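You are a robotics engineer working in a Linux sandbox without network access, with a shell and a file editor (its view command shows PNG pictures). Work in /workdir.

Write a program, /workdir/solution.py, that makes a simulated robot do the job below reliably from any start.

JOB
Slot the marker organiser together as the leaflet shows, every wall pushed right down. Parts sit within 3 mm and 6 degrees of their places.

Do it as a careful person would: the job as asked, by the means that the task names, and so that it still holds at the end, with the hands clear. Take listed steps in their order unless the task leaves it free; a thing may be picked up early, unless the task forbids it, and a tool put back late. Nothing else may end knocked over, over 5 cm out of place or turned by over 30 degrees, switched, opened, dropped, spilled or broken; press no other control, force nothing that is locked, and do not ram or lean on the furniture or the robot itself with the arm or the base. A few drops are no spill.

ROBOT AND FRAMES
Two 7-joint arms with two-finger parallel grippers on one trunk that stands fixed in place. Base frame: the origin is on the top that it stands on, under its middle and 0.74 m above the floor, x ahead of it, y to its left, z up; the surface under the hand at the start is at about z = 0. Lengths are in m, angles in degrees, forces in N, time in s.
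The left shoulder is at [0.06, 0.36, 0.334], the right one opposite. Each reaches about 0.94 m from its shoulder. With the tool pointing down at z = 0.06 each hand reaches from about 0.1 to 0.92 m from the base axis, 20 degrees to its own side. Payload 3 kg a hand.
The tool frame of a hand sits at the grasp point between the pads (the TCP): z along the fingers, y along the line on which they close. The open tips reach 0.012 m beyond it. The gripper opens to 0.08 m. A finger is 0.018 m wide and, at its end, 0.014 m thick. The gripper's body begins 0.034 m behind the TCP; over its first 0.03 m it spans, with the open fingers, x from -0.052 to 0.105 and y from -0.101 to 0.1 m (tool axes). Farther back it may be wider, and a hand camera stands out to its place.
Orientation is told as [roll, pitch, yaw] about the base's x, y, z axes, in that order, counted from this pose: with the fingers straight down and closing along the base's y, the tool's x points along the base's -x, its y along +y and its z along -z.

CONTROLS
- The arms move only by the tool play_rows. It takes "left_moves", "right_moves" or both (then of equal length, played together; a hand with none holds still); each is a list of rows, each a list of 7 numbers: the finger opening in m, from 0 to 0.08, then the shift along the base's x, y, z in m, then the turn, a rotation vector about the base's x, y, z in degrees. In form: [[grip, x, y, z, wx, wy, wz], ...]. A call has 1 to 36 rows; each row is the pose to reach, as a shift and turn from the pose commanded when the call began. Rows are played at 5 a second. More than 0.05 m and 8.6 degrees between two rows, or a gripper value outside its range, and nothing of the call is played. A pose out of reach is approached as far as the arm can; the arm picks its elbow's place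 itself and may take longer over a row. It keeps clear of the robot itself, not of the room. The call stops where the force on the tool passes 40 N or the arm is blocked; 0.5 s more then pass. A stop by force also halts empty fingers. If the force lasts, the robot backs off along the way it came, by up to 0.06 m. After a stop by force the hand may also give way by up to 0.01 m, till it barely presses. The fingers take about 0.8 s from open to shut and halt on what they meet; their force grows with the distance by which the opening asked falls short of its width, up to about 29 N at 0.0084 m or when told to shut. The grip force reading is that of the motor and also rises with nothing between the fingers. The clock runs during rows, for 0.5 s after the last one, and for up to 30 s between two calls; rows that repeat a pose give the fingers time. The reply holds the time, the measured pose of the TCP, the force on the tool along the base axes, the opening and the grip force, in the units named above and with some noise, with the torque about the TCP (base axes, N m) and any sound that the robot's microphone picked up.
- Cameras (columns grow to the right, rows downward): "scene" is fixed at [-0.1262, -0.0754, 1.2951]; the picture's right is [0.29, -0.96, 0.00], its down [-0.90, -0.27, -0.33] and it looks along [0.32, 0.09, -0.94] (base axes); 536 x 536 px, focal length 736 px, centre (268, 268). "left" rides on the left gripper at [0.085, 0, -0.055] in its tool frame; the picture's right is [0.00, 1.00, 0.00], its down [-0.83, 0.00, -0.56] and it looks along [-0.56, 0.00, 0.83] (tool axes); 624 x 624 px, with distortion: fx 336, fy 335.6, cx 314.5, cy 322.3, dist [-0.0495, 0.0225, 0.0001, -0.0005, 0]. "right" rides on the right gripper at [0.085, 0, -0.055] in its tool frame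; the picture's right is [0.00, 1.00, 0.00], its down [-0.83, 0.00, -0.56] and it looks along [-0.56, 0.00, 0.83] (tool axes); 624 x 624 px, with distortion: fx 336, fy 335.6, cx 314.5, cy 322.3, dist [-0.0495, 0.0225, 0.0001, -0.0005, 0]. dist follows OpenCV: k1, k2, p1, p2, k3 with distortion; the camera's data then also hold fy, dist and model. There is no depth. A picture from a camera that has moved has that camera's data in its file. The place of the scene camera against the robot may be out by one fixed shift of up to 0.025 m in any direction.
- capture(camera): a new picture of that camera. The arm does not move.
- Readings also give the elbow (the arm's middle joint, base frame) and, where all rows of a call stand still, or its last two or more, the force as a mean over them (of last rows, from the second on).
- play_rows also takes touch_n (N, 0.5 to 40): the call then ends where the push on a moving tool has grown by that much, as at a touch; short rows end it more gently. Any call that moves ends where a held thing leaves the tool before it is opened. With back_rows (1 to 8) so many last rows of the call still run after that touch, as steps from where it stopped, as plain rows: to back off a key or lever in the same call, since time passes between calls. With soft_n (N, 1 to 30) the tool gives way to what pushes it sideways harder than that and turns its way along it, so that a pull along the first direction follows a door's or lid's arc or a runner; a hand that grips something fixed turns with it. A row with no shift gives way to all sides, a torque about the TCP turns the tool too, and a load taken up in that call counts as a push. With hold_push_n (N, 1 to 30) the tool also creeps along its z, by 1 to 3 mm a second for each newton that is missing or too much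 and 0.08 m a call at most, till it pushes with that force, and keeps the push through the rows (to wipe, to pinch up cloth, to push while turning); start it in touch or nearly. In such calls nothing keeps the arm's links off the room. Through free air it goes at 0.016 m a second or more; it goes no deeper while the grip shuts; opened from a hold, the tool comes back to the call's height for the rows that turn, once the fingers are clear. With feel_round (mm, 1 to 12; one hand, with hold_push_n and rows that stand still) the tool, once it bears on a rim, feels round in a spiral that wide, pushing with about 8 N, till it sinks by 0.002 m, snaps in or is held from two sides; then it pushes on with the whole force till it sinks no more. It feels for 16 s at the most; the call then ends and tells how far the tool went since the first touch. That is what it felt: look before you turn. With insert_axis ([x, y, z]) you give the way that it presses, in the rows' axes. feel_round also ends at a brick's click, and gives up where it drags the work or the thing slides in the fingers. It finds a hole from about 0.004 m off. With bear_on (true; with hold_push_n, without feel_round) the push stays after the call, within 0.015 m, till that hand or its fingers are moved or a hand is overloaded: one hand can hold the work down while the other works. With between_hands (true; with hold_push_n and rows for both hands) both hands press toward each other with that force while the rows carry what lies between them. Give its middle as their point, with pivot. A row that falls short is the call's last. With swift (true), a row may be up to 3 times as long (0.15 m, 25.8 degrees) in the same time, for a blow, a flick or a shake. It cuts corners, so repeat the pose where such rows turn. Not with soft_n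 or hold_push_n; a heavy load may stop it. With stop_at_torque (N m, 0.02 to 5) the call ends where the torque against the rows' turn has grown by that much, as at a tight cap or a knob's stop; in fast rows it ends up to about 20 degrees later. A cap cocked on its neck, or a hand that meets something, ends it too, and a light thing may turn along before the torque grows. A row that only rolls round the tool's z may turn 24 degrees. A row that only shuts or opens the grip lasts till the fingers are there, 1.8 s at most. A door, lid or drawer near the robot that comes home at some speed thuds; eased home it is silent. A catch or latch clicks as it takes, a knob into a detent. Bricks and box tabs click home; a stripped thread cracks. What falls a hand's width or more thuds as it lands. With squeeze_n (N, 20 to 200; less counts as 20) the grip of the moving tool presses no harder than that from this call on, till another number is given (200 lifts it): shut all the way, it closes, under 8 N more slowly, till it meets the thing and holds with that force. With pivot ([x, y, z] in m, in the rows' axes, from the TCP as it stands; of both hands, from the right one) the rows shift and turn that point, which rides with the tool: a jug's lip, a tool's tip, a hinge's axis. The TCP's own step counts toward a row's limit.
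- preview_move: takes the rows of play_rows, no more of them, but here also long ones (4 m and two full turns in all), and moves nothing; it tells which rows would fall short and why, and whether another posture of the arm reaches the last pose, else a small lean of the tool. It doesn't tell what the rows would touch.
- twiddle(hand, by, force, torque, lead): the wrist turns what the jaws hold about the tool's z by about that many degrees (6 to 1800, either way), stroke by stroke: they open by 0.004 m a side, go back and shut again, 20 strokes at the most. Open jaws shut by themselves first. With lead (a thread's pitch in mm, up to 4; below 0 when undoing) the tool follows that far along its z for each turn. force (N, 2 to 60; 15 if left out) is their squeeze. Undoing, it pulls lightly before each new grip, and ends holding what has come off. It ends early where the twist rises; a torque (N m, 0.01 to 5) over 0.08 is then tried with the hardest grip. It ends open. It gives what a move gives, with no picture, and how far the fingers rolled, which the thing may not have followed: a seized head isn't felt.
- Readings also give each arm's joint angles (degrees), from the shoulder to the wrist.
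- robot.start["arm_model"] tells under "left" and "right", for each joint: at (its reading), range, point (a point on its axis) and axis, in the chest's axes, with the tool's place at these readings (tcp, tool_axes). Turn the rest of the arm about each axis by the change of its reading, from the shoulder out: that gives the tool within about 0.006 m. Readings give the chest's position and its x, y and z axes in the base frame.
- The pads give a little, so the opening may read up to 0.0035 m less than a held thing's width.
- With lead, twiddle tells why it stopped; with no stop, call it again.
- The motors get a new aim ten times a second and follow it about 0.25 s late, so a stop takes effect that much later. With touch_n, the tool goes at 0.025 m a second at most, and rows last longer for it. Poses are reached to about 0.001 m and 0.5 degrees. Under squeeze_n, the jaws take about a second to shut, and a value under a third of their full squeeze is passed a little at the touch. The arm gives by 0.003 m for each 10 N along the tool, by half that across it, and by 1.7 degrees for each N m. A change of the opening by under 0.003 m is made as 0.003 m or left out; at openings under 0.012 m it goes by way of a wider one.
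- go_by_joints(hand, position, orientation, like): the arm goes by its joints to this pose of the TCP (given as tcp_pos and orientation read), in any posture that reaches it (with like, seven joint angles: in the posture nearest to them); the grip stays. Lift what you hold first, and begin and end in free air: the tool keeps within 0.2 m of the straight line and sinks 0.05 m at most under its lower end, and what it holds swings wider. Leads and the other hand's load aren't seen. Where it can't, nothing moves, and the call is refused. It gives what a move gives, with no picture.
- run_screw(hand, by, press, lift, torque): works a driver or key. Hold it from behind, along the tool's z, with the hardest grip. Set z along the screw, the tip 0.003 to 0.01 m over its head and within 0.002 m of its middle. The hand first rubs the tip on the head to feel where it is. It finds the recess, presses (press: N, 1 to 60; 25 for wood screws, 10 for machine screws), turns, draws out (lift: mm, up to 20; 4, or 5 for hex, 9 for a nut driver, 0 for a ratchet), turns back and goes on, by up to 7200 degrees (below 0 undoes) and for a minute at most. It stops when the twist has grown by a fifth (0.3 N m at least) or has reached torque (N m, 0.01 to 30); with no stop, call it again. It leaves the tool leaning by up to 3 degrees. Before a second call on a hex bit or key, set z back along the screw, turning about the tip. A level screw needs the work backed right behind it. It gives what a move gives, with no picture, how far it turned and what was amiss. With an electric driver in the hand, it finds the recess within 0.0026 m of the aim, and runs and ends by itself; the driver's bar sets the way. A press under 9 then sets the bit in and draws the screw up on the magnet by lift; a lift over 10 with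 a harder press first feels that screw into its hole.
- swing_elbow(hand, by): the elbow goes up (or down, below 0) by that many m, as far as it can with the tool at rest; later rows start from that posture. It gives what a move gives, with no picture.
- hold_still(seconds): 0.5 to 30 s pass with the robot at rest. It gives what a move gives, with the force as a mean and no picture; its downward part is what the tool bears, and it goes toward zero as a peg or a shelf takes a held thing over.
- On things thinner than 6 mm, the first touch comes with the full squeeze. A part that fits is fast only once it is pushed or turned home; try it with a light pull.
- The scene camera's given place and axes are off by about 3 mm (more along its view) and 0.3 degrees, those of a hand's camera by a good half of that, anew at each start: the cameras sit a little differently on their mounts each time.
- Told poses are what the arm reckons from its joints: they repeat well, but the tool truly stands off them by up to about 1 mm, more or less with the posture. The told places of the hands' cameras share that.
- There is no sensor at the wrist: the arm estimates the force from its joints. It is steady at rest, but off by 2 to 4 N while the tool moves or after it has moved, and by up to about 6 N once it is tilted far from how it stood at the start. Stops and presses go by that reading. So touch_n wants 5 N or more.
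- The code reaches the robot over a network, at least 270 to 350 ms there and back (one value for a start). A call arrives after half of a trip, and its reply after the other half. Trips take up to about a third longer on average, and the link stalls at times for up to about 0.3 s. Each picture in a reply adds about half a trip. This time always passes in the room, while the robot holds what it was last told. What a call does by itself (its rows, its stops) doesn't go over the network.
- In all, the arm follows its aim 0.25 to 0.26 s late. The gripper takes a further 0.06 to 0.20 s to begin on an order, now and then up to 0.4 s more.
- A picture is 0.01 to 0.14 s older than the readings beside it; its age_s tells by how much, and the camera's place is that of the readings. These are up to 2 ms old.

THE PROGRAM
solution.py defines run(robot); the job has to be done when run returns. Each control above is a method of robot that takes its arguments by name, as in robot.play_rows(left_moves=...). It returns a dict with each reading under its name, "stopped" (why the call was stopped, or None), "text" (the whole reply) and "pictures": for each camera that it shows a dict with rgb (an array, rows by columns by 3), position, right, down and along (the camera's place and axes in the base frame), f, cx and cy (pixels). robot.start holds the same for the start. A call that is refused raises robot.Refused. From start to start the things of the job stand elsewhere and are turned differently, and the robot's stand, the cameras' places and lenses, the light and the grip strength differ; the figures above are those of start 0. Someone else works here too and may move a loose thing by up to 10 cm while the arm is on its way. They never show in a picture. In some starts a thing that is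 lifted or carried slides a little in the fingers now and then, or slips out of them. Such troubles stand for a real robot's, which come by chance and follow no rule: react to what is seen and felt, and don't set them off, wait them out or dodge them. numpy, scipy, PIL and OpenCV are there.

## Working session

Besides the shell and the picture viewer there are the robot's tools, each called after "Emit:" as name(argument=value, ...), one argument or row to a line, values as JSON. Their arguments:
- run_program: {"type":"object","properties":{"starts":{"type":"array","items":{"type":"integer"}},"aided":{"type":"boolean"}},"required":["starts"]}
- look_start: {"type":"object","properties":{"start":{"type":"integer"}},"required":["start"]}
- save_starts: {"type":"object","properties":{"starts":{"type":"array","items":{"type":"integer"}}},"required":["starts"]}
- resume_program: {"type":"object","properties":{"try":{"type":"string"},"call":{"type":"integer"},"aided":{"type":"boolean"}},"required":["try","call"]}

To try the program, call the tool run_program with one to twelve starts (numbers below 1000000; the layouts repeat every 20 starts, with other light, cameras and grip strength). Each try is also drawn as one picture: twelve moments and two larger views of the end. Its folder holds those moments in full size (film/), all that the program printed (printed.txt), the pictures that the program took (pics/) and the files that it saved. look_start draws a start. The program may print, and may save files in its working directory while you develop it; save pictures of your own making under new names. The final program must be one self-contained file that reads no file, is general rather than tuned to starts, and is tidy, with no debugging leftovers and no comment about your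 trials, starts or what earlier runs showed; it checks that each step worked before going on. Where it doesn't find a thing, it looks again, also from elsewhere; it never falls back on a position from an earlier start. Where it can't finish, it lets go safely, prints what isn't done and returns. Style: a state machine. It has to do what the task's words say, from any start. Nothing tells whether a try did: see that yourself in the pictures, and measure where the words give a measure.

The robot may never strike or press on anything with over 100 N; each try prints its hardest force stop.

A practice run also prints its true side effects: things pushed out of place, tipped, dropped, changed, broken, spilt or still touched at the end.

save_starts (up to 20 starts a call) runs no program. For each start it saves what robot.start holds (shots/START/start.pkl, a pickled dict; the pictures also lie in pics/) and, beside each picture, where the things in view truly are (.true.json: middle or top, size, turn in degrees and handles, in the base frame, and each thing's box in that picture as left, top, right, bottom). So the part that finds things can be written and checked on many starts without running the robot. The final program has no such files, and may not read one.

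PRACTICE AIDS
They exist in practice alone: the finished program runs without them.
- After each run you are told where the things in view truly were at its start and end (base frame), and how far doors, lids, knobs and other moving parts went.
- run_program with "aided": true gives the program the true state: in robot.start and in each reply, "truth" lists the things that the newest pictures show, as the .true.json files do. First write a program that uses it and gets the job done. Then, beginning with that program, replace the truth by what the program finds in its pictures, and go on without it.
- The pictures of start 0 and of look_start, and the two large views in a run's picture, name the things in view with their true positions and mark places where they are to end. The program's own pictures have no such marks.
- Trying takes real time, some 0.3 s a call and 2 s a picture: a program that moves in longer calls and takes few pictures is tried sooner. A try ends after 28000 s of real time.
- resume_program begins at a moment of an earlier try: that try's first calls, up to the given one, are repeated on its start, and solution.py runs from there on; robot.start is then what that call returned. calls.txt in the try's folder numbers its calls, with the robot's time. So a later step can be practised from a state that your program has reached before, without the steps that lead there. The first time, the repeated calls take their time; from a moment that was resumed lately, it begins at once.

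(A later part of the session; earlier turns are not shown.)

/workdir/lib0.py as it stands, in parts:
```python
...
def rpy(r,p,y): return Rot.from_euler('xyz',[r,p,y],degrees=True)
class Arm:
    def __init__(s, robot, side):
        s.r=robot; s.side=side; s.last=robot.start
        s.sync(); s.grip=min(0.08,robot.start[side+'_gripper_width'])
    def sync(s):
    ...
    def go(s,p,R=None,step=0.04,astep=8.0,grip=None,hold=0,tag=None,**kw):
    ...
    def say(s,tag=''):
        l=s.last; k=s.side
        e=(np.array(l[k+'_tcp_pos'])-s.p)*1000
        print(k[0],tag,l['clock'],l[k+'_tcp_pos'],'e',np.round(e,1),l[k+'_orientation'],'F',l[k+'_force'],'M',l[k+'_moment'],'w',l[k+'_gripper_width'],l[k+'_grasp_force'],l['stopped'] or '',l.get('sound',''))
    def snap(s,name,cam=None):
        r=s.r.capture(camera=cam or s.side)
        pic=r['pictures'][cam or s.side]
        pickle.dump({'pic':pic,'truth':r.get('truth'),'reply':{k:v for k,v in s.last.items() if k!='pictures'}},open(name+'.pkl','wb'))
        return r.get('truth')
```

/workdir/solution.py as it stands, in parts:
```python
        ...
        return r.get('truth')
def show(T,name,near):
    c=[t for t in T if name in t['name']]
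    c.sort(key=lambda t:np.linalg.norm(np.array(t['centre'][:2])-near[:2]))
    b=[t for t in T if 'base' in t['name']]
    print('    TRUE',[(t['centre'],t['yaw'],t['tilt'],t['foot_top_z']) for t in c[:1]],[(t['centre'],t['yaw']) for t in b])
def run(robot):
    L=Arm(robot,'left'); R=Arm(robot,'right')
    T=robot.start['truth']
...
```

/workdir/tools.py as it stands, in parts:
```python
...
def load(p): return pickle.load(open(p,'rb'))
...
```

```bash
cd /workdir; head -62 runs/005_start4/printed.txt | sed 's/stopped in row/STOP/; s/(right hand): the force on the tool changed.*//' | cut -c1-200
```

```text
r at blue 13.0 [0.2995, 0.2724, 0.0926] e [0.5 0.4 0.6] [0.1, 0.1, 89.9] F [-1.8, -1.0, 2.3] M [0.15, -0.14, 0.14] w 0.0219 0.0  
r shut 14.9 [0.2994, 0.2723, 0.0925] e [0.4 0.3 0.5] [0.1, 0.0, 89.9] F [-1.7, -0.9, 2.2] M [0.11, -0.12, 0.13] w 0.0041 44.9  
    TRUE [([0.299, 0.272, 0.055], -90.0, 0, [0.009, 0.1])] [([0.315, 0.05, 0.019], -90.0)]
    TRUE [([0.299, 0.272, 0.169], -90.0, 0, [0.123, 0.214])] [([0.315, 0.05, 0.019], -90.0)]
r hover 22.8 [0.3744, 0.0496, 0.1168] e [-0.6 -0.4 -0.2] [0.0, 0.0, 89.9] F [-0.9, -2.3, 2.5] M [0.18, -0.05, -0.03] w 0.0041 45.6  
    TRUE [([0.374, 0.05, 0.079], -90.0, 0, [0.034, 0.125])] [([0.315, 0.05, 0.019], -90.0)]
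r down 25.5 [0.3754, 0.0503, 0.1042] e [0. 0. 0.] [0.1, 0.0, 89.9] F [-1.7, -1.4, 3.0] M [0.2, 0.01, 0.32] w 0.0041 44.9 STOP 7 
clock: 25.5

    TRUE [([0.375, 0.05, 0.067], -90.0, 0, [0.021, 0.112])] [([0.315, 0.05, 0.019], -90.0)]
r open 27.2 [0.3753, 0.0503, 0.1042] e [-0.1  0.   0. ] [0.1, 0.0, 89.9] F [-1.8, -1.1, 2.6] M [0.17, -0.03, 0.3] w 0.0201 0.0  
    TRUE [([0.375, 0.05, 0.067], -90.0, 0, [0.021, 0.112])] [([0.315, 0.05, 0.019], -90.0)]
r at red 33.6 [0.4227, 0.2718, 0.078] e [-0.3 -0.2  0. ] [0.1, 0.0, 89.9] F [-1.5, -2.6, 1.4] M [0.25, -0.1, 0.04] w 0.023 0.0  
r shut 35.3 [0.4228, 0.2716, 0.0782] e [-0.2 -0.4  0.2] [0.0, 0.0, 89.9] F [-1.3, -2.6, 1.3] M [0.32, -0.17, 0.05] w 0.0041 44.9  
    TRUE [([0.423, 0.272, 0.048], -90.0, 0, [0.009, 0.086])] [([0.315, 0.05, 0.019], -90.0)]
    TRUE [([0.422, 0.272, 0.162], -90.0, 0, [0.124, 0.201])] [([0.315, 0.05, 0.019], -90.0)]
r hover 43.2 [0.3343, 0.0499, 0.1032] e [-0.7 -0.1  0.2] [0.1, 0.0, 89.9] F [-0.9, -1.6, 1.7] M [0.21, -0.04, 0.01] w 0.0041 44.4  
    TRUE [([0.334, 0.05, 0.072], -90.0, 0, [0.034, 0.111])] [([0.315, 0.05, 0.019], -90.0)]
r down 46.0 [0.3352, 0.0504, 0.0903] e [0. 0. 0.] [0.1, -0.1, 89.9] F [-1.6, -2.4, 2.7] M [0.16, -0.11, 0.23] w 0.0041 44.8 STOP 7 
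    TRUE [([0.335, 0.05, 0.06], -90.0, 0, [0.021, 0.098])] [([0.315, 0.05, 0.019], -90.0)]
r open 47.7 [0.3342, 0.0498, 0.0902] e [-1.  -0.6 -0.1] [0.0, -0.1, 90.3] F [-1.0, -0.8, 0.9] M [0.14, 0.06, 0.08] w 0.0201 0.1  
    TRUE [([0.335, 0.05, 0.06], -90.0, 0, [0.021, 0.098])] [([0.315, 0.05, 0.019], -90.0)]
r at orange 54.3 [0.2359, 0.2716, 0.0692] e [-1.1 -0.4  0.2] [0.0, -0.1, 90.3] F [-0.2, -2.2, 0.9] M [0.39, 0.04, 0.05] w 0.023 0.1  
r shut 56.1 [0.2362, 0.2713, 0.0693] e [-0.8 -0.7  0.3] [0.0, 0.0, 90.3] F [0.2, -2.2, 1.1] M [0.48, 0.03, 0.02] w 0.0036 45.6  
    TRUE [([0.237, 0.272, 0.041], -90.0, 0, [0.009, 0.072])] [([0.315, 0.05, 0.019], -90.0)]
    TRUE [([0.237, 0.276, 0.041], -90.0, 0, [0.009, 0.072])] [([0.315, 0.05, 0.019], -90.0)]
r hover 63.1 [0.2948, 0.0503, 0.0939] e [-0.2  0.3 -0.1] [0.0, -0.1, 90.3] F [-1.3, -1.8, 0.8] M [0.29, -0.05, -0.02] w 0.0 34.8  
    TRUE [([0.237, 0.276, 0.041], -90.0, 0, [0.009, 0.072])] [([0.315, 0.05, 0.019], -90.0)]
r down 66.0 [0.2946, 0.0498, 0.0775] e [0. 0. 0.] [-0.3, -0.1, 90.3] F [-1.7, -3.2, 3.6] M [0.3, -0.15, 0.06] w 0.0 35.1 STOP 8 
    TRUE [([0.237, 0.276, 0.041], -90.0, 0, [0.009, 0.072])] [([0.315, 0.05, 0.019], -90.0)]
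r open 68.0 [0.2947, 0.0497, 0.0775] e [ 0.1 -0.1  0. ] [-0.3, -0.1, 90.3] F [-1.4, -3.3, 2.5] M [0.24, -0.02, 0.12] w 0.0201 0.1  
    TRUE [([0.237, 0.276, 0.041], -90.0, 0, [0.009, 0.072])] [([0.315, 0.05, 0.019], -90.0)]
r at yellow 75.1 [0.3613, 0.2724, 0.0545] e [ 0.3  0.4 -0.5] [0.2, 0.3, 90.0] F [0.1, -1.5, 0.9] M [-0.02, 0.05, 0.18] w 0.023 0.1  
r shut 77.0 [0.3613, 0.2724, 0.0549] e [ 0.3  0.4 -0.1] [0.2, 0.2, 90.0] F [0.2, -1.4, 0.9] M [-0.02, 0.05, 0.18] w 0.0036 45.7  
    TRUE [([0.361, 0.272, 0.034], -90.0, 1, [0.009, 0.058])] [([0.315, 0.05, 0.019], -90.0)]
    TRUE [([0.361, 0.271, 0.149], -90.0, 0, [0.124, 0.173])] [([0.315, 0.05, 0.019], -90.0)]
r hover 84.8 [0.2554, 0.0501, 0.079] e [ 0.4  0.1 -1. ] [0.2, 0.2, 90.0] F [-1.4, -2.9, 0.6] M [0.34, -0.04, 0.11] w 0.0036 44.6  
    TRUE [([0.255, 0.049, 0.058], -90.0, 0, [0.033, 0.082])] [([0.315, 0.05, 0.019], -90.0)]
r down 87.5 [0.2553, 0.0506, 0.0668] e [0. 0. 0.] [0.2, 0.1, 90.0] F [-2.9, -3.1, 2.9] M [0.48, -0.11, 0.12] w 0.0036 44.3 STOP 7 
    TRUE [([0.255, 0.05, 0.046], -90.0, 0, [0.021, 0.07])] [([0.315, 0.05, 0.019], -90.0)]
r open 89.4 [0.2553, 0.0507, 0.0668] e [0.  0.1 0. ] [0.2, 0.0, 90.0] F [-2.0, -2.2, 2.9] M [0.2, -0.13, 0.12] w 0.0206 0.0  
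    TRUE [([0.255, 0.05, 0.046], -90.0, 0, [0.021, 0.07])] [([0.315, 0.05, 0.019], -90.0)]
l at c0 106.0 [0.3144, -0.0885, 0.0626] e [-0.6 -0.5 -0.4] [-0.1, 0.0, 0.1] F [3.2, -1.4, 0.3] M [-0.01, 0.25, 0.04] w 0.0184 0.1  
l shut 107.7 [0.3144, -0.0882, 0.0628] e [-0.6 -0.2 -0.2] [-0.1, 0.0, 0.1] F [3.1, -1.2, 0.8] M [0.08, 0.21, 0.0] w 0.0041 45.0  
    TRUE [([0.315, -0.088, 0.052], 0.0, 0, [0.009, 0.096])] [([0.315, 0.05, 0.019], -90.0)]
    TRUE [([0.315, -0.088, 0.178], 0.0, 0, [0.134, 0.221])] [([0.315, 0.05, 0.019], -90.0)]
l hover 114.1 [0.3149, 0.0497, 0.1698] e [-0.1 -0.3 -0.2] [-0.1, 0.0, 0.0] F [0.5, -0.7, 0.0] M [-0.05, 0.1, 0.14] w 0.0041 44.9  
    TRUE [([0.315, 0.05, 0.159], 0.0, 0, [0.116, 0.203])] [([0.315, 0.05, 0.019], -90.0)]
l mid 117.4 [0.3154, 0.0496, 0.1428] e [0. 0. 0.] [-0.1, -0.5, 0.2] F [-1.5, -1.6, 0.1] M [0.04, -0.16, -0.03] w 0.0041 44.8 STOP 10 (left hand): the force on the tool changed by as much as was asked;
    TRUE [([0.316, 0.049, 0.132], 0.0, 1, [0.088, 0.177])] [([0.315, 0.05, 0.019], -90.0)]
l down 119.2 [0.3153, 0.0496, 0.1427] e [0. 0. 0.] [-0.2, -0.1, 0.1] F [1.2, -2.7, -0.6] M [0.1, 0.06, -0.12] w 0.0041 45.6 STOP 3 (left hand): the force on the tool changed by as much as was asked; t
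    TRUE [([0.316, 0.05, 0.132], 0.0, 1, [0.088, 0.177])] [([0.315, 0.05, 0.019], -90.0)]
l open 120.9 [0.3151, 0.0497, 0.1427] e [-0.2  0.1  0. ] [-0.2, -0.1, 0.1] F [1.0, -2.6, -2.4] M [0.12, 0.12, -0.09] w 0.016 0.0  
    TRUE [([0.315, 0.05, 0.132], 0.0, 1, [0.087, 0.177])] [([0.315, 0.05, 0.019], -90.0)]
l at c1 129.1 [0.3175, -0.0514, 0.0748] e [ 2.5 76.6 11.8] [-2.2, 0.3, 102.4] F [-0.1, -1.3, 20.1] M [0.55, -1.11, -0.1] w 0.019 0.0  
l shut 130.8 [0.3181, -0.0516, 0.0748] e [ 3.1 76.4 11.8] [-2.3, 0.2, 102.3] F [-0.8, -2.1, 19.7] M [0.51, -1.23, -0.1] w 0.0 35.5  
    TRUE [([0.315, -0.128, 0.052], -180.0, 0, [0.009, 0.096])] [([0.315, 0.05, 0.019], -90.0)]
    TRUE [([0.315, -0.128, 0.052], -180.0, 0, [0.009, 0.096])] [([0.315, 0.05, 0.019], -90.0)]
l hover 136.3 [0.3149, -0.051, 0.1738] e [-1.00e-01 -1.37e+02  3.80e+00] [0.2, 0.0, 102.0] F [0.4, -2.1, -0.7] M [0.04, 0.0, -0.01] w 0.0 34.6  
    TRUE [([0.314, 0.05, 0.132], 0.0, 1, [0.087, 0.177])] [([0.315, 0.05, 0.019], -90.0)]
l mid 140.7 [0.3142, -0.0513, 0.1173] e [  -0.8 -137.3    4.3] [0.2, 0.0, 102.0] F [-0.3, -3.5, 3.1] M [0.19, 0.15, 0.04] w 0.0 34.8  
    TRUE [([0.314, 0.05, 0.132], 0.0, 1, [0.087, 0.177])] [([0.315, 0.05, 0.019], -90.0)]
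```

```bash
cd /workdir; cat >> tools.py <<'EOF'
def sheet(D,names,cols=3,out='my/c.png',scale=1.0):
    ims=[]
    for n in names:
        im=np.rot90(load(f'{D}/{n}.pkl')['pic']['rgb'][:,:,::-1],2).copy()
        if scale!=1: im=cv2.resize(im,None,fx=scale,fy=scale,interpolation=cv2.INTER_AREA)
        cv2.putText(im,n,(5,18),0,0.6,(0,0,255),2); ims.append(im)
    while len(ims)%cols: ims.append(ims[0]*0)
    cv2.imwrite(out,np.vstack([np.hstack(ims[i:i+cols]) for i in range(0,len(ims),cols)]))
EOF
python3 -c "
from tools import *
sheet('runs/005_start4','blue_rack blue_hover yellow_hover c0_rack c0_hover c0_down'.split())"; grep -n "" runs/005_start4/calls.txt | sed -n 70,90p | tr '\n' ';'
```

```text
70:70 97.5 s play_rows;71:71 101.3 s play_rows;72:72 103.4 s play_rows;73:73 103.8 s capture;74:74 106.0 s play_rows;75:75 106.3 s capture;76:76 107.7 s play_rows;77:77 108.0 s capture;78:78 110.5 s play_rows;79:79 110.9 s capture;80:80 112.9 s play_rows;81:81 114.1 s play_rows;82:82 114.4 s capture;83:83 117.4 s play_rows;84:84 117.7 s capture;85:85 119.2 s play_rows;86:86 119.6 s capture;87:87 120.9 s play_rows;88:88 122.2 s play_rows;89:89 122.5 s capture;90:90 126.6 s play_rows;
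```

View /workdir/my/c.png

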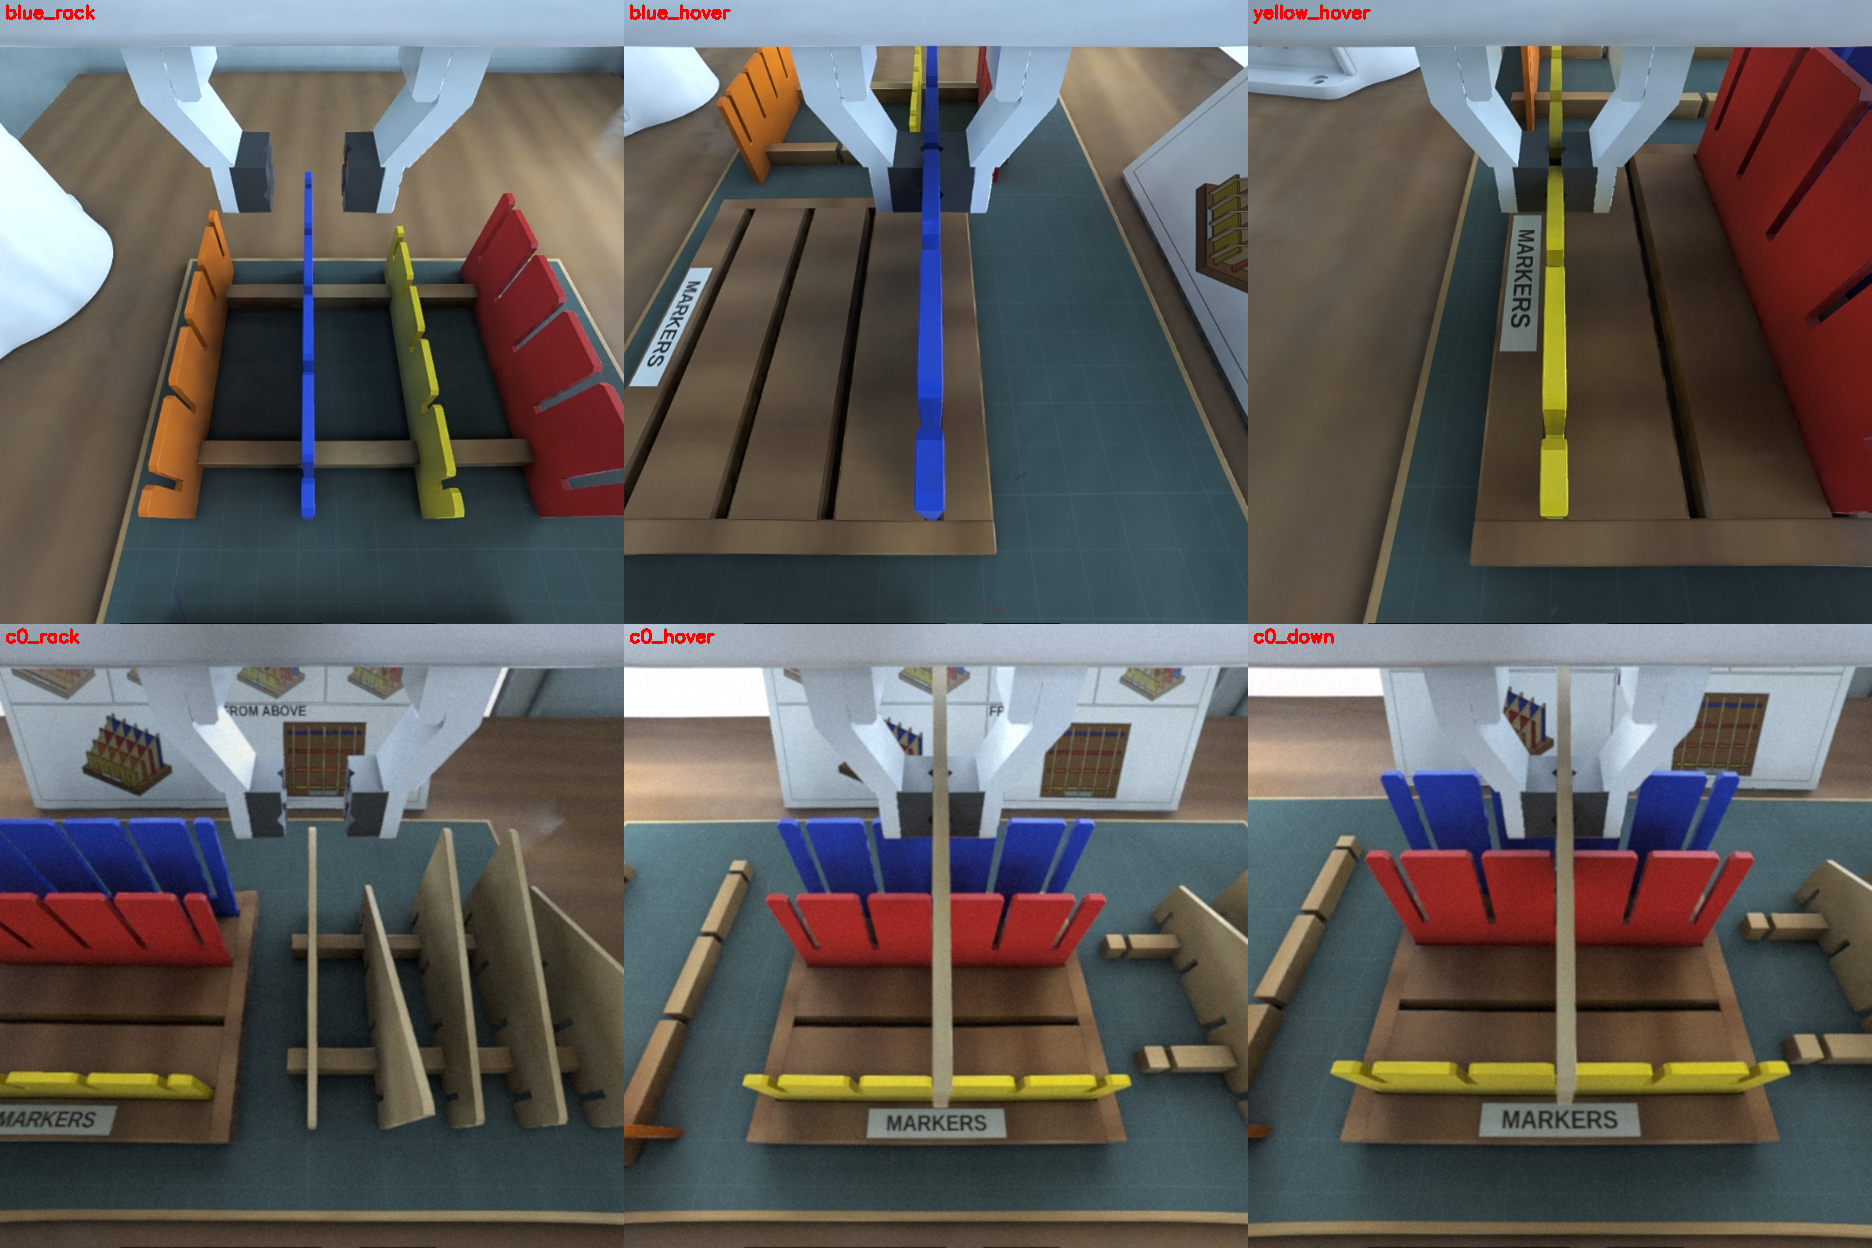

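```bash
cd /workdir; python3 - <<'EOF'
s=open('lib0.py').read()
s=s.replace("l['stopped'] or '',l.get('sound',''))","(l['stopped'] or '')[:17],l.get('sound',''))")
s=s.replace("s.r=robot; s.side=side; s.last=robot.start\n","s.r=robot; s.side=side; s.last=robot.start if side+'_tcp_pos' in robot.start else robot.hold_still(seconds=0.5)\n")
s=s.replace("s.grip=min(0.08,robot.start[side+'_gripper_width'])","s.grip=min(0.08,s.last[side+'_gripper_width'])")
s+='''
def show(T,name,near):
    c=[t for t in T if name in t['name']]
    c.sort(key=lambda t:np.linalg.norm(np.array(t['centre'][:2])-near[:2]))
    b=[t for t in T if 'base' in t['name']]
    print('    TRUE',[(t['centre'],t['yaw'],t['tilt'],t['foot_top_z']) for t in c[:1]],[(t['centre'],t['yaw']) for t in b])
'''
open('lib0.py','w').write(s)
EOF
cat lib0.py > solution.py; cat >> solution.py <<'EOF'
def run(robot):
    A=Arm(robot,'left'); A.grip=0
    p=A.p.copy()
    for z in list(np.arange(0.150,0.136,-0.0015))+list(np.arange(0.132,0.07,-0.006))+[0.07]:
        A.go([p[0],p[1],z],step=0.002,hold=3,tag='z')
        if abs(A.last['left_force'][2])>25: break
    show(A.snap('c0'),'cross',A.p)
EOF
```

```text
(no output)
```

Emit:
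resume_program(
  try="runs/005_start4",
  call=81,
  aided=true,
)

```text
start 4: the program ran to its end; ended at 135 s after 12 calls; force stops 0; side effects: cross wall is still touched; picture: runs/006_start4/film.png
truly, at the start (base frame, m): yellow long wall middle [0.361, 0.272, 0.034], turned -90.0 degrees; orange long wall middle [0.237, 0.272, 0.041], turned -90.0 degrees; red long wall middle [0.423, 0.272, 0.048], turned -90.0 degrees; blue long wall middle [0.299, 0.272, 0.055], turned -90.0 degrees; sloping cross wall middle [0.315, -0.088, 0.052], turned 0.0 degrees; sloping cross wall middle [0.315, -0.128, 0.052], turned -180.0 degrees; sloping cross wall middle [0.315, -0.168, 0.052], turned 0.0 degrees; sloping cross wall middle [0.315, -0.208, 0.052], turned 0.0 degrees; sloping cross wall middle [0.315, -0.248, 0.052], turned -180.0 degrees; organiser leaflet middle [0.629, 0.0, 0.133], turned -91.0 degrees; organiser work board middle [0.355, 0.05, 0.012], turned -90.0 degrees; grooved organiser base middle [0.315, 0.05, 0.019], turned -90.0 degrees
truly, at the end (base frame, m): yellow long wall middle [0.255, 0.05, 0.046], turned -90.0 degrees; orange long wall middle [0.237, 0.276, 0.041], turned -90.0 degrees; red long wall middle [0.336, 0.05, 0.06], turned -90.0 degrees; blue long wall middle [0.376, 0.05, 0.066], turned -90.0 degrees; sloping cross wall middle [0.315, 0.049, 0.131], turned 0.0 degrees; sloping cross wall middle [0.315, -0.128, 0.052], turned -180.0 degrees; sloping cross wall middle [0.315, -0.168, 0.052], turned 0.0 degrees; sloping cross wall middle [0.315, -0.208, 0.052], turned 0.0 degrees; sloping cross wall middle [0.315, -0.248, 0.052], turned -180.0 degrees; grooved organiser base middle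 [0.315, 0.05, 0.019], turned -90.0 degrees; organiser work board middle [0.355, 0.05, 0.012], turned -90.0 degrees; organiser leaflet middle [0.629, 0.0, 0.133], turned -91.0 degrees
l z 117.5 [0.3155, 0.0496, 0.1528] e [ 0.5 -0.1  2.8] [-0.1, -0.7, 0.1] F [-0.8, -0.3, 5.1] M [0.1, -0.25, 0.0] w 0.0041 44.9  
l z 119.2 [0.3152, 0.0493, 0.1507] e [ 0.2 -0.4  2.2] [-0.1, -0.7, 0.1] F [0.2, -1.0, 6.4] M [0.16, -0.09, -0.01] w 0.0041 45.0  
l z 120.8 [0.315, 0.0495, 0.1492] e [ 0.  -0.2  2.2] [-0.1, -0.7, 0.1] F [0.6, -1.3, 5.1] M [0.22, -0.03, 0.01] w 0.0041 44.9  
l z 122.5 [0.3155, 0.0499, 0.1485] e [0.5 0.2 3. ] [-0.1, -0.7, -0.1] F [1.1, -3.0, 5.5] M [0.26, 0.04, -0.09] w 0.0041 44.4  
l z 124.1 [0.315, 0.0496, 0.1464] e [ 0.  -0.1  2.4] [-0.1, -0.7, 0.1] F [1.6, -0.2, 5.5] M [0.08, 0.06, 0.0] w 0.0041 44.9  
l z 125.8 [0.3153, 0.0495, 0.1444] e [ 0.3 -0.2  1.9] [-0.1, -0.6, 0.1] F [0.3, 0.0, 4.9] M [0.03, -0.01, 0.02] w 0.0041 45.4  
l z 127.4 [0.3149, 0.0499, 0.1437] e [-0.1  0.2  2.7] [-0.2, -0.7, -0.1] F [0.9, -1.7, 3.4] M [0.11, -0.05, -0.04] w 0.0041 45.0  
l z 129.1 [0.315, 0.0494, 0.1434] e [ 0.  -0.3  3.9] [-0.1, -0.7, 0.1] F [-2.7, -0.3, 8.8] M [0.16, -0.09, 0.03] w 0.0041 44.9  
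l z 130.7 [0.3146, 0.0492, 0.143] e [-0.4 -0.5  5. ] [-0.1, -0.7, 0.1] F [-3.6, -0.6, 11.6] M [0.14, -0.08, 0.01] w 0.0041 44.9  
l z 132.4 [0.3145, 0.0492, 0.1423] e [-0.5 -0.5  5.8] [-0.1, -0.8, 0.1] F [-5.1, -0.7, 14.2] M [0.19, -0.17, 0.05] w 0.0041 44.7  
l z 134.4 [0.3138, 0.0486, 0.1413] e [-1.2 -1.1  9.3] [-0.1, -0.9, 0.3] F [-10.1, 2.7, 25.1] M [0.14, -0.1, 0.17] w 0.0041 44.9  
    TRUE [([0.315, 0.049, 0.131], 0.0, 2, [0.084, 0.177])] [([0.315, 0.05, 0.019], -90.0)]
```

```bash
cd /workdir; cat lib0.py > solution.py; cat >> solution.py <<'EOF'
def run(robot):
    A=Arm(robot,'left'); A.grip=0; R=Arm(robot,'right')
    R.go([0.36,-0.25,0.22],rpy(0,0,90)*rpy(0,-45,0))
    R.go([0.345,-0.085,0.135],tag='view')
    p=A.p.copy(); R.snap('s0')
    k=0
    for dx,dy in ((0,0),(0,0.0008),(0,-0.0008),(-0.001,0),(0.001,0)):
        print('offset',dx,dy)
        A.go([p[0]+dx,p[1]+dy,0.172],step=0.01)
        for z in (0.162,0.156,0.150,0.144,0.138):
            A.go([p[0]+dx,p[1]+dy,z],step=0.002,hold=1,tag='z')
        k+=1; R.snap(f's{k}'); show(A.snap(f'l{k}'),'cross',A.p)
        A.go([p[0]+dx,p[1]+dy,0.172],step=0.004)
EOF
```

```text
(no output)
```

Emit:
resume_program(
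  try="runs/005_start4",
  call=81,
  aided=true,
)

```text
start 4: the program ran to its end; ended at 190 s after 48 calls; force stops 0; side effects: cross wall is still touched; picture: runs/007_start4/film.png
truly, at the start (base frame, m): yellow long wall middle [0.361, 0.272, 0.034], turned -90.0 degrees; orange long wall middle [0.237, 0.272, 0.041], turned -90.0 degrees; red long wall middle [0.423, 0.272, 0.048], turned -90.0 degrees; blue long wall middle [0.299, 0.272, 0.055], turned -90.0 degrees; sloping cross wall middle [0.315, -0.088, 0.052], turned 0.0 degrees; sloping cross wall middle [0.315, -0.128, 0.052], turned -180.0 degrees; sloping cross wall middle [0.315, -0.168, 0.052], turned 0.0 degrees; sloping cross wall middle [0.315, -0.208, 0.052], turned 0.0 degrees; sloping cross wall middle [0.315, -0.248, 0.052], turned -180.0 degrees; organiser leaflet middle [0.629, 0.0, 0.133], turned -91.0 degrees; organiser work board middle [0.355, 0.05, 0.012], turned -90.0 degrees; grooved organiser base middle [0.315, 0.05, 0.019], turned -90.0 degrees
truly, at the end (base frame, m): yellow long wall middle [0.26, 0.05, 0.048], turned -90.0 degrees; orange long wall middle [0.237, 0.276, 0.041], turned -90.0 degrees; red long wall middle [0.341, 0.05, 0.075], turned -90.0 degrees; blue long wall middle [0.379, 0.05, 0.091], turned -90.0 degrees; sloping cross wall middle [0.316, 0.05, 0.162], turned 0.0 degrees; sloping cross wall middle [0.315, -0.128, 0.052], turned -180.0 degrees; sloping cross wall middle [0.315, -0.168, 0.052], turned 0.0 degrees; sloping cross wall middle [0.315, -0.208, 0.052], turned 0.0 degrees; sloping cross wall middle [0.315, -0.248, 0.052], turned -180.0 degrees; grooved organiser base middle [0.323, 0.05, 0.031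], turned -90.0 degrees; organiser work board middle [0.355, 0.05, 0.012], turned -90.0 degrees; organiser leaflet middle [0.629, 0.0, 0.133], turned -91.0 degrees
 [0.0, -0.2, 0.1] F [1.4, -3.2, -0.9] M [0.19, 0.1, -0.07] w 0.0041 45.0  
l z 144.1 [0.3149, 0.0505, 0.1417] e [-0.1  0.   3.7] [0.1, -0.8, 0.3] F [1.1, -0.7, 5.5] M [0.28, -0.06, 0.12] w 0.0041 44.8  
    TRUE [([0.316, 0.051, 0.131], 0.0, 1, [0.086, 0.176])] [([0.321, 0.051, 0.019], -89.0)]
offset 0 -0.0008
l z 150.8 [0.3142, 0.0495, 0.1626] e [-0.8  0.6  0.6] [0.0, 0.1, 0.1] F [1.7, -2.9, -2.8] M [0.19, 0.32, -0.04] w 0.0041 45.1  
l z 152.7 [0.3148, 0.0496, 0.1561] e [-0.2  0.7  0.1] [0.0, 0.0, 0.1] F [1.9, -3.0, -3.0] M [0.23, 0.31, 0.02] w 0.0041 44.6  
l z 154.5 [0.3149, 0.0496, 0.1506] e [-0.1  0.7  0.6] [0.0, 0.0, 0.1] F [0.5, -3.0, -4.7] M [0.06, 0.12, -0.03] w 0.0041 45.0  
l z 156.4 [0.3148, 0.0492, 0.147] e [-0.2  0.3  3. ] [0.1, -0.7, 0.1] F [-0.6, -0.9, 2.6] M [0.17, -0.32, 0.02] w 0.0041 45.0  
l z 158.1 [0.3152, 0.0489, 0.141] e [0.2 0.  3. ] [0.1, -0.7, 0.1] F [0.0, 1.0, 4.8] M [0.07, -0.13, 0.12] w 0.0041 44.7  
    TRUE [([0.316, 0.049, 0.131], 0.0, 1, [0.086, 0.176])] [([0.322, 0.05, 0.019], -90.0)]
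offset -0.001 0
l z 164.9 [0.3138, 0.0494, 0.1627] e [-0.2 -0.3  0.7] [0.0, 0.1, 0.0] F [0.3, -2.2, -4.0] M [0.13, 0.11, 0.13] w 0.0041 44.8  
l z 166.7 [0.3136, 0.05, 0.1567] e [-0.4  0.3  0.7] [0.0, 0.1, 0.1] F [0.5, -1.7, -2.6] M [0.11, 0.19, 0.13] w 0.0041 45.2  
l z 168.5 [0.314, 0.0502, 0.1508] e [0.  0.5 0.8] [0.0, 0.0, 0.1] F [0.2, -2.0, -3.0] M [0.11, 0.12, 0.05] w 0.0041 45.5  
l z 170.3 [0.3138, 0.0497, 0.1468] e [-0.2  0.   2.8] [0.1, -0.7, 0.1] F [0.0, 0.2, 3.4] M [0.1, -0.22, 0.14] w 0.0041 45.3  
l z 172.0 [0.3142, 0.0494, 0.1422] e [ 0.2 -0.3  4.2] [0.1, -0.9, 0.2] F [1.3, 1.2, 5.5] M [0.13, -0.19, 0.16] w 0.0041 45.3  
    TRUE [([0.315, 0.049, 0.132], 0.0, 1, [0.087, 0.177])] [([0.324, 0.05, 0.019], -90.0)]
offset 0.001 0
l z 178.8 [0.3153, 0.05, 0.1625] e [-0.7  0.3  0.5] [0.0, 0.1, 0.1] F [0.2, -1.7, -3.0] M [0.13, 0.27, -0.05] w 0.0041 45.4  
l z 180.6 [0.316, 0.0498, 0.1564] e [0.  0.1 0.4] [0.0, 0.1, 0.1] F [1.2, -2.6, -2.7] M [0.18, 0.28, 0.07] w 0.0041 45.0  
l z 182.4 [0.3164, 0.0499, 0.1508] e [0.4 0.2 0.8] [0.0, 0.0, 0.1] F [1.9, -2.6, -2.2] M [0.14, 0.27, 0.02] w 0.0041 45.1  
l z 184.2 [0.316, 0.0497, 0.1466] e [0.  0.  2.6] [0.1, -0.6, 0.1] F [-1.9, -0.8, 4.3] M [0.05, -0.29, 0.07] w 0.0041 44.9  
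l z 185.9 [0.316, 0.0497, 0.1417] e [0.  0.  3.7] [0.0, -0.9, 0.1] F [0.8, -0.2, 4.5] M [-0.05, -0.18, 0.09] w 0.0041 45.0  
    TRUE [([0.317, 0.05, 0.131], 0.0, 1, [0.086, 0.176])] [([0.325, 0.05, 0.019], -90.0)]
```

```bash
cd /workdir; head -15 runs/007_start4/printed.txt | cut -c1-150; python3 -c "
from tools import *
sheet('runs/007_start4','s0 s1 s4'.split())"
```

```text
r view 119.4 [0.346, -0.085, 0.1353] e [1.  0.  0.3] [-0.2, -45.1, 90.0] F [-0.7, -0.7, -2.3] M [0.3, 0.09, -0.45] w 0.0206 0.0  
offset 0 0
l z 122.8 [0.3149, 0.0503, 0.1621] e [-0.1  0.6  0.1] [0.0, 0.0, 0.0] F [0.5, -1.0, 0.0] M [0.05, 0.04, 0.13] w 0.0041 45.0  
l z 124.7 [0.3155, 0.0495, 0.1588] e [ 0.5 -0.2  2.8] [-0.1, -0.6, 0.2] F [-0.9, -2.0, 5.5] M [0.16, -0.42, 0.08] w 0.0041 45.5  
l z 126.5 [0.3151, 0.05, 0.1527] e [0.1 0.3 2.7] [-0.2, -0.7, 0.0] F [-0.3, -3.2, 5.5] M [0.11, -0.4, 0.05] w 0.0041 44.4  
l z 128.3 [0.3148, 0.0495, 0.1462] e [-0.2 -0.2  2.2] [-0.2, -0.7, 0.0] F [0.4, -3.0, 3.9] M [0.2, -0.31, 0.03] w 0.0041 44.7  
l z 129.9 [0.3148, 0.0495, 0.1425] e [-0.2 -0.2  4.5] [-0.2, -0.9, 0.1] F [-2.5, -1.5, 10.5] M [0.13, -0.24, 0.01] w 0.0041 44.8  
    TRUE [([0.315, 0.049, 0.132], 0.0, 2, [0.086, 0.177])] [([0.315, 0.05, 0.019], -90.0)]
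offset 0 0.0008
l z 136.8 [0.3147, 0.0507, 0.1629] e [-0.3  0.2  0.9] [0.1, -0.1, 0.0] F [0.0, -3.4, -4.0] M [0.2, 0.02, 0.02] w 0.0041 44.8  
l z 138.8 [0.3154, 0.051, 0.156] e [0.4 0.5 0. ] [0.0, -0.1, 0.1] F [0.4, -1.8, -2.3] M [0.03, -0.11, -0.07] w 0.0041 45.2  
l z 140.6 [0.3149, 0.0508, 0.1509] e [-0.1  0.3  0.9] [0.0, -0.2, 0.1] F [0.3, -3.0, -1.0] M [0.21, -0.15, 0.02] w 0.0041 45.4  
l z 142.4 [0.3149, 0.0512, 0.1456] e [-0.1  0.7  1.6] [0.0, -0.2, 0.1] F [1.4, -3.2, -0.9] M [0.19, 0.1, -0.07] w 0.0041 45.0  
l z 144.1 [0.3149, 0.0505, 0.1417] e [-0.1  0.   3.7] [0.1, -0.8, 0.3] F [1.1, -0.7, 5.5] M [0.28, -0.06, 0.12] w 0.0041 44.8  
    TRUE [([0.316, 0.051, 0.131], 0.0, 1, [0.086, 0.176])] [([0.321, 0.051, 0.019], -89.0)]
```

View /workdir/my/c.png

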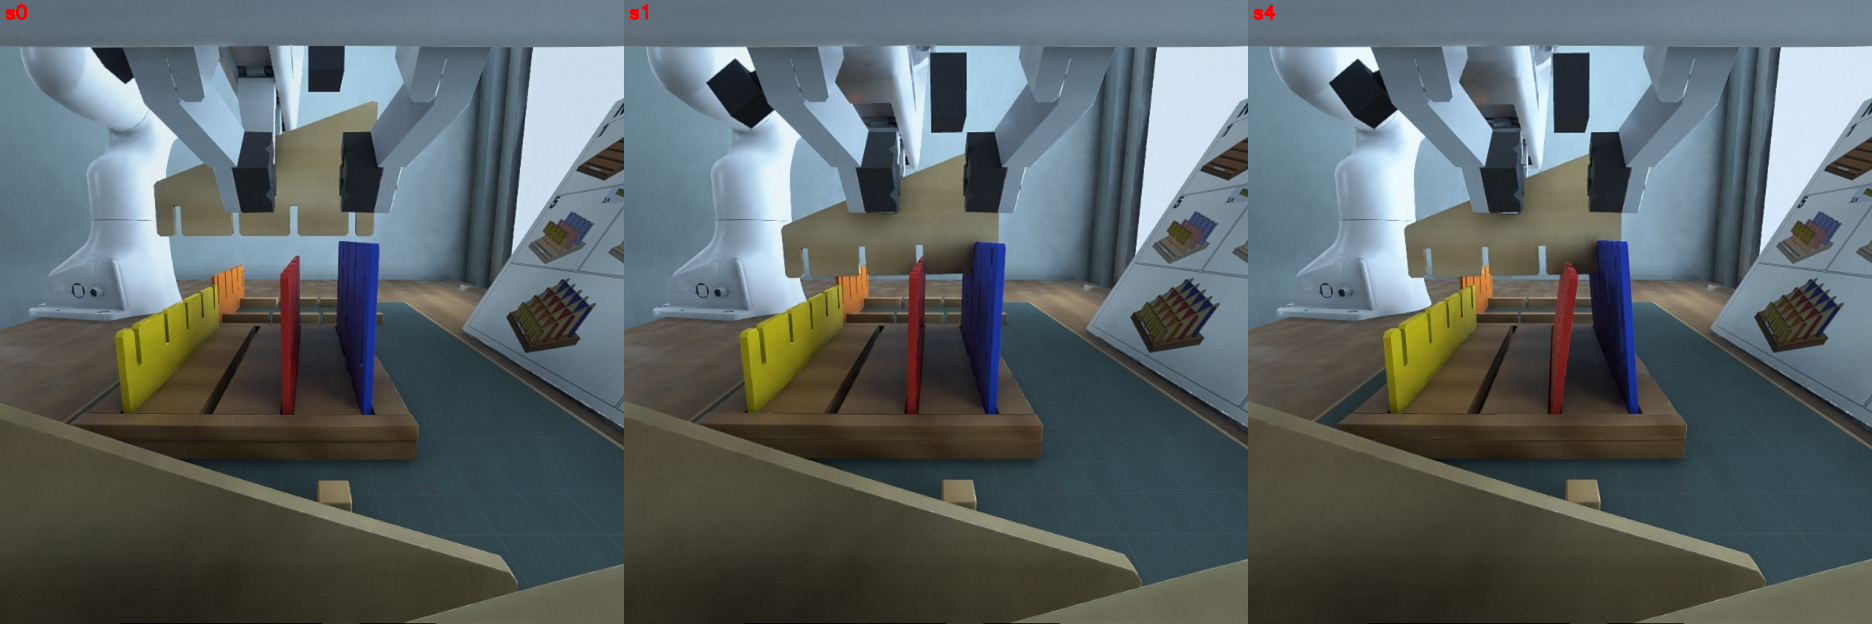

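```bash
cd /workdir; cat lib0.py > solution.py; cat >> solution.py <<'EOF'
def run(robot):
    A=Arm(robot,'left'); A.grip=0
    p=A.p.copy()
    A.go([p[0],p[1],0.138],step=0.002,hold=1,tag='z'); A.snap('a')
    for dy in (0.001,0.002,0.003,0.0,-0.001,-0.002,-0.003,0):
        A.go([p[0],p[1]+dy,0.138],step=0.002,hold=1,tag=f'dy{dy}')
    show(A.snap('b'),'cross',A.p)
    for z in (0.134,0.130,0.126):
        A.go([p[0],p[1],z],step=0.002,hold=1,tag='z')
    for pit in (1,2,3):
        A.go(A.p,rpy(0,pit,0),hold=1,tag=f'pit{pit}')
    show(A.snap('c'),'cross',A.p)
EOF
```

```text
(no output)
```

Emit:
resume_program(
  try="runs/005_start4",
  call=81,
  aided=true,
)

```text
start 4: the program ran to its end; ended at 139 s after 18 calls; force stops 0; side effects: cross wall is still touched; picture: runs/008_start4/film.png
truly, at the start (base frame, m): yellow long wall middle [0.361, 0.272, 0.034], turned -90.0 degrees; orange long wall middle [0.237, 0.272, 0.041], turned -90.0 degrees; red long wall middle [0.423, 0.272, 0.048], turned -90.0 degrees; blue long wall middle [0.299, 0.272, 0.055], turned -90.0 degrees; sloping cross wall middle [0.315, -0.088, 0.052], turned 0.0 degrees; sloping cross wall middle [0.315, -0.128, 0.052], turned -180.0 degrees; sloping cross wall middle [0.315, -0.168, 0.052], turned 0.0 degrees; sloping cross wall middle [0.315, -0.208, 0.052], turned 0.0 degrees; sloping cross wall middle [0.315, -0.248, 0.052], turned -180.0 degrees; organiser leaflet middle [0.629, 0.0, 0.133], turned -91.0 degrees; organiser work board middle [0.355, 0.05, 0.012], turned -90.0 degrees; grooved organiser base middle [0.315, 0.05, 0.019], turned -90.0 degrees
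truly, at the end (base frame, m): yellow long wall middle [0.255, 0.05, 0.046], turned -90.0 degrees; orange long wall middle [0.237, 0.276, 0.041], turned -90.0 degrees; red long wall middle [0.335, 0.05, 0.06], turned -90.0 degrees; blue long wall middle [0.372, 0.05, 0.066], turned -90.0 degrees; sloping cross wall middle [0.315, 0.05, 0.117], turned 0.0 degrees; sloping cross wall middle [0.315, -0.128, 0.052], turned -180.0 degrees; sloping cross wall middle [0.315, -0.168, 0.052], turned 0.0 degrees; sloping cross wall middle [0.315, -0.208, 0.052], turned 0.0 degrees; sloping cross wall middle [0.315, -0.248, 0.052], turned -180.0 degrees; grooved organiser base middle [0.315, 0.05, 0.019], turned -90.0 degrees; organiser work board middle [0.355, 0.05, 0.012], turned -90.0 degrees; organiser leaflet middle [0.629, 0.0, 0.133], turned -91.0 degrees
l z 118.3 [0.3151, 0.0495, 0.1426] e [ 0.1 -0.2  4.6] [-0.2, -0.9, 0.0] F [-0.6, -0.6, 9.4] M [0.01, -0.14, 0.01] w 0.0041 44.8  
l dy0.001 120.1 [0.3151, 0.0497, 0.1425] e [ 0.1 -1.   4.5] [-0.2, -0.8, 0.0] F [-2.1, -0.5, 11.1] M [0.0, -0.08, 0.02] w 0.0041 45.4  
l dy0.002 121.3 [0.3154, 0.0502, 0.1422] e [ 0.4 -1.5  4.2] [-0.3, -0.7, -0.3] F [-1.5, -3.2, 10.2] M [0.04, -0.03, -0.09] w 0.0041 44.6  
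l dy0.003 122.6 [0.3151, 0.051, 0.1422] e [ 0.1 -1.7  4.2] [-0.4, -0.7, -0.5] F [-1.6, -5.6, 9.3] M [-0.02, -0.08, -0.27] w 0.0041 45.6  
l dy0.0 124.0 [0.3149, 0.05, 0.1419] e [-0.1  0.3  3.9] [-0.2, -0.7, 0.3] F [-2.3, 0.7, 8.8] M [0.0, -0.28, 0.01] w 0.0041 45.3  
l dy-0.001 125.2 [0.315, 0.0493, 0.142] e [0.  0.6 4. ] [-0.1, -0.6, 0.5] F [-4.5, 2.8, 11.0] M [0.03, -0.26, 0.1] w 0.0041 44.8  
l dy-0.002 126.4 [0.3151, 0.0488, 0.1421] e [0.1 1.1 4.1] [0.0, -0.5, 0.5] F [-3.6, 2.8, 8.1] M [0.12, -0.22, 0.12] w 0.0041 44.7  
l dy-0.003 127.6 [0.315, 0.048, 0.1416] e [0.  1.3 3.6] [0.2, -0.7, 0.7] F [-2.6, 3.2, 7.5] M [0.2, -0.25, 0.22] w 0.0041 45.4  
l dy0 129.1 [0.3144, 0.0498, 0.1393] e [-0.6  0.1  1.3] [-0.1, -0.2, -0.1] F [-0.4, -3.8, 1.3] M [0.08, -0.03, -0.14] w 0.0041 44.9  
    TRUE [([0.315, 0.05, 0.129], 0.0, 1, [0.084, 0.174])] [([0.315, 0.05, 0.019], -90.0)]
l z 131.2 [0.3142, 0.0501, 0.1359] e [-0.8  0.4  1.9] [0.0, -0.1, 0.0] F [-1.3, -1.8, 2.4] M [0.04, 0.15, -0.15] w 0.0041 44.7  
l z 133.0 [0.3141, 0.0497, 0.1316] e [-0.9  0.   1.6] [0.0, -0.2, 0.1] F [-1.3, -2.7, 1.7] M [0.09, -0.04, -0.1] w 0.0041 45.1  
l z 134.6 [0.3151, 0.0498, 0.1279] e [0.1 0.1 1.9] [0.0, -0.4, 0.0] F [-2.0, -2.0, 3.6] M [0.13, -0.2, -0.12] w 0.0041 45.0  
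l pit1 135.8 [0.3152, 0.0498, 0.1278] e [0.2 0.1 1.8] [-0.2, 0.6, 0.0] F [0.6, -0.7, 1.4] M [0.01, -0.17, -0.1] w 0.0041 44.8  
l pit2 137.1 [0.3152, 0.0496, 0.1274] e [ 0.2 -0.1  1.4] [0.0, 1.8, 0.0] F [0.3, -1.7, 2.3] M [0.08, -0.01, -0.08] w 0.0041 45.2  
l pit3 138.3 [0.3152, 0.0497, 0.1274] e [0.2 0.  1.4] [-0.1, 2.5, 0.1] F [1.7, -2.5, 2.4] M [0.18, -0.1, -0.05] w 0.0041 45.2  
    TRUE [([0.315, 0.05, 0.117], 0.0, 1, [0.072, 0.162])] [([0.315, 0.05, 0.019], -90.0)]
```

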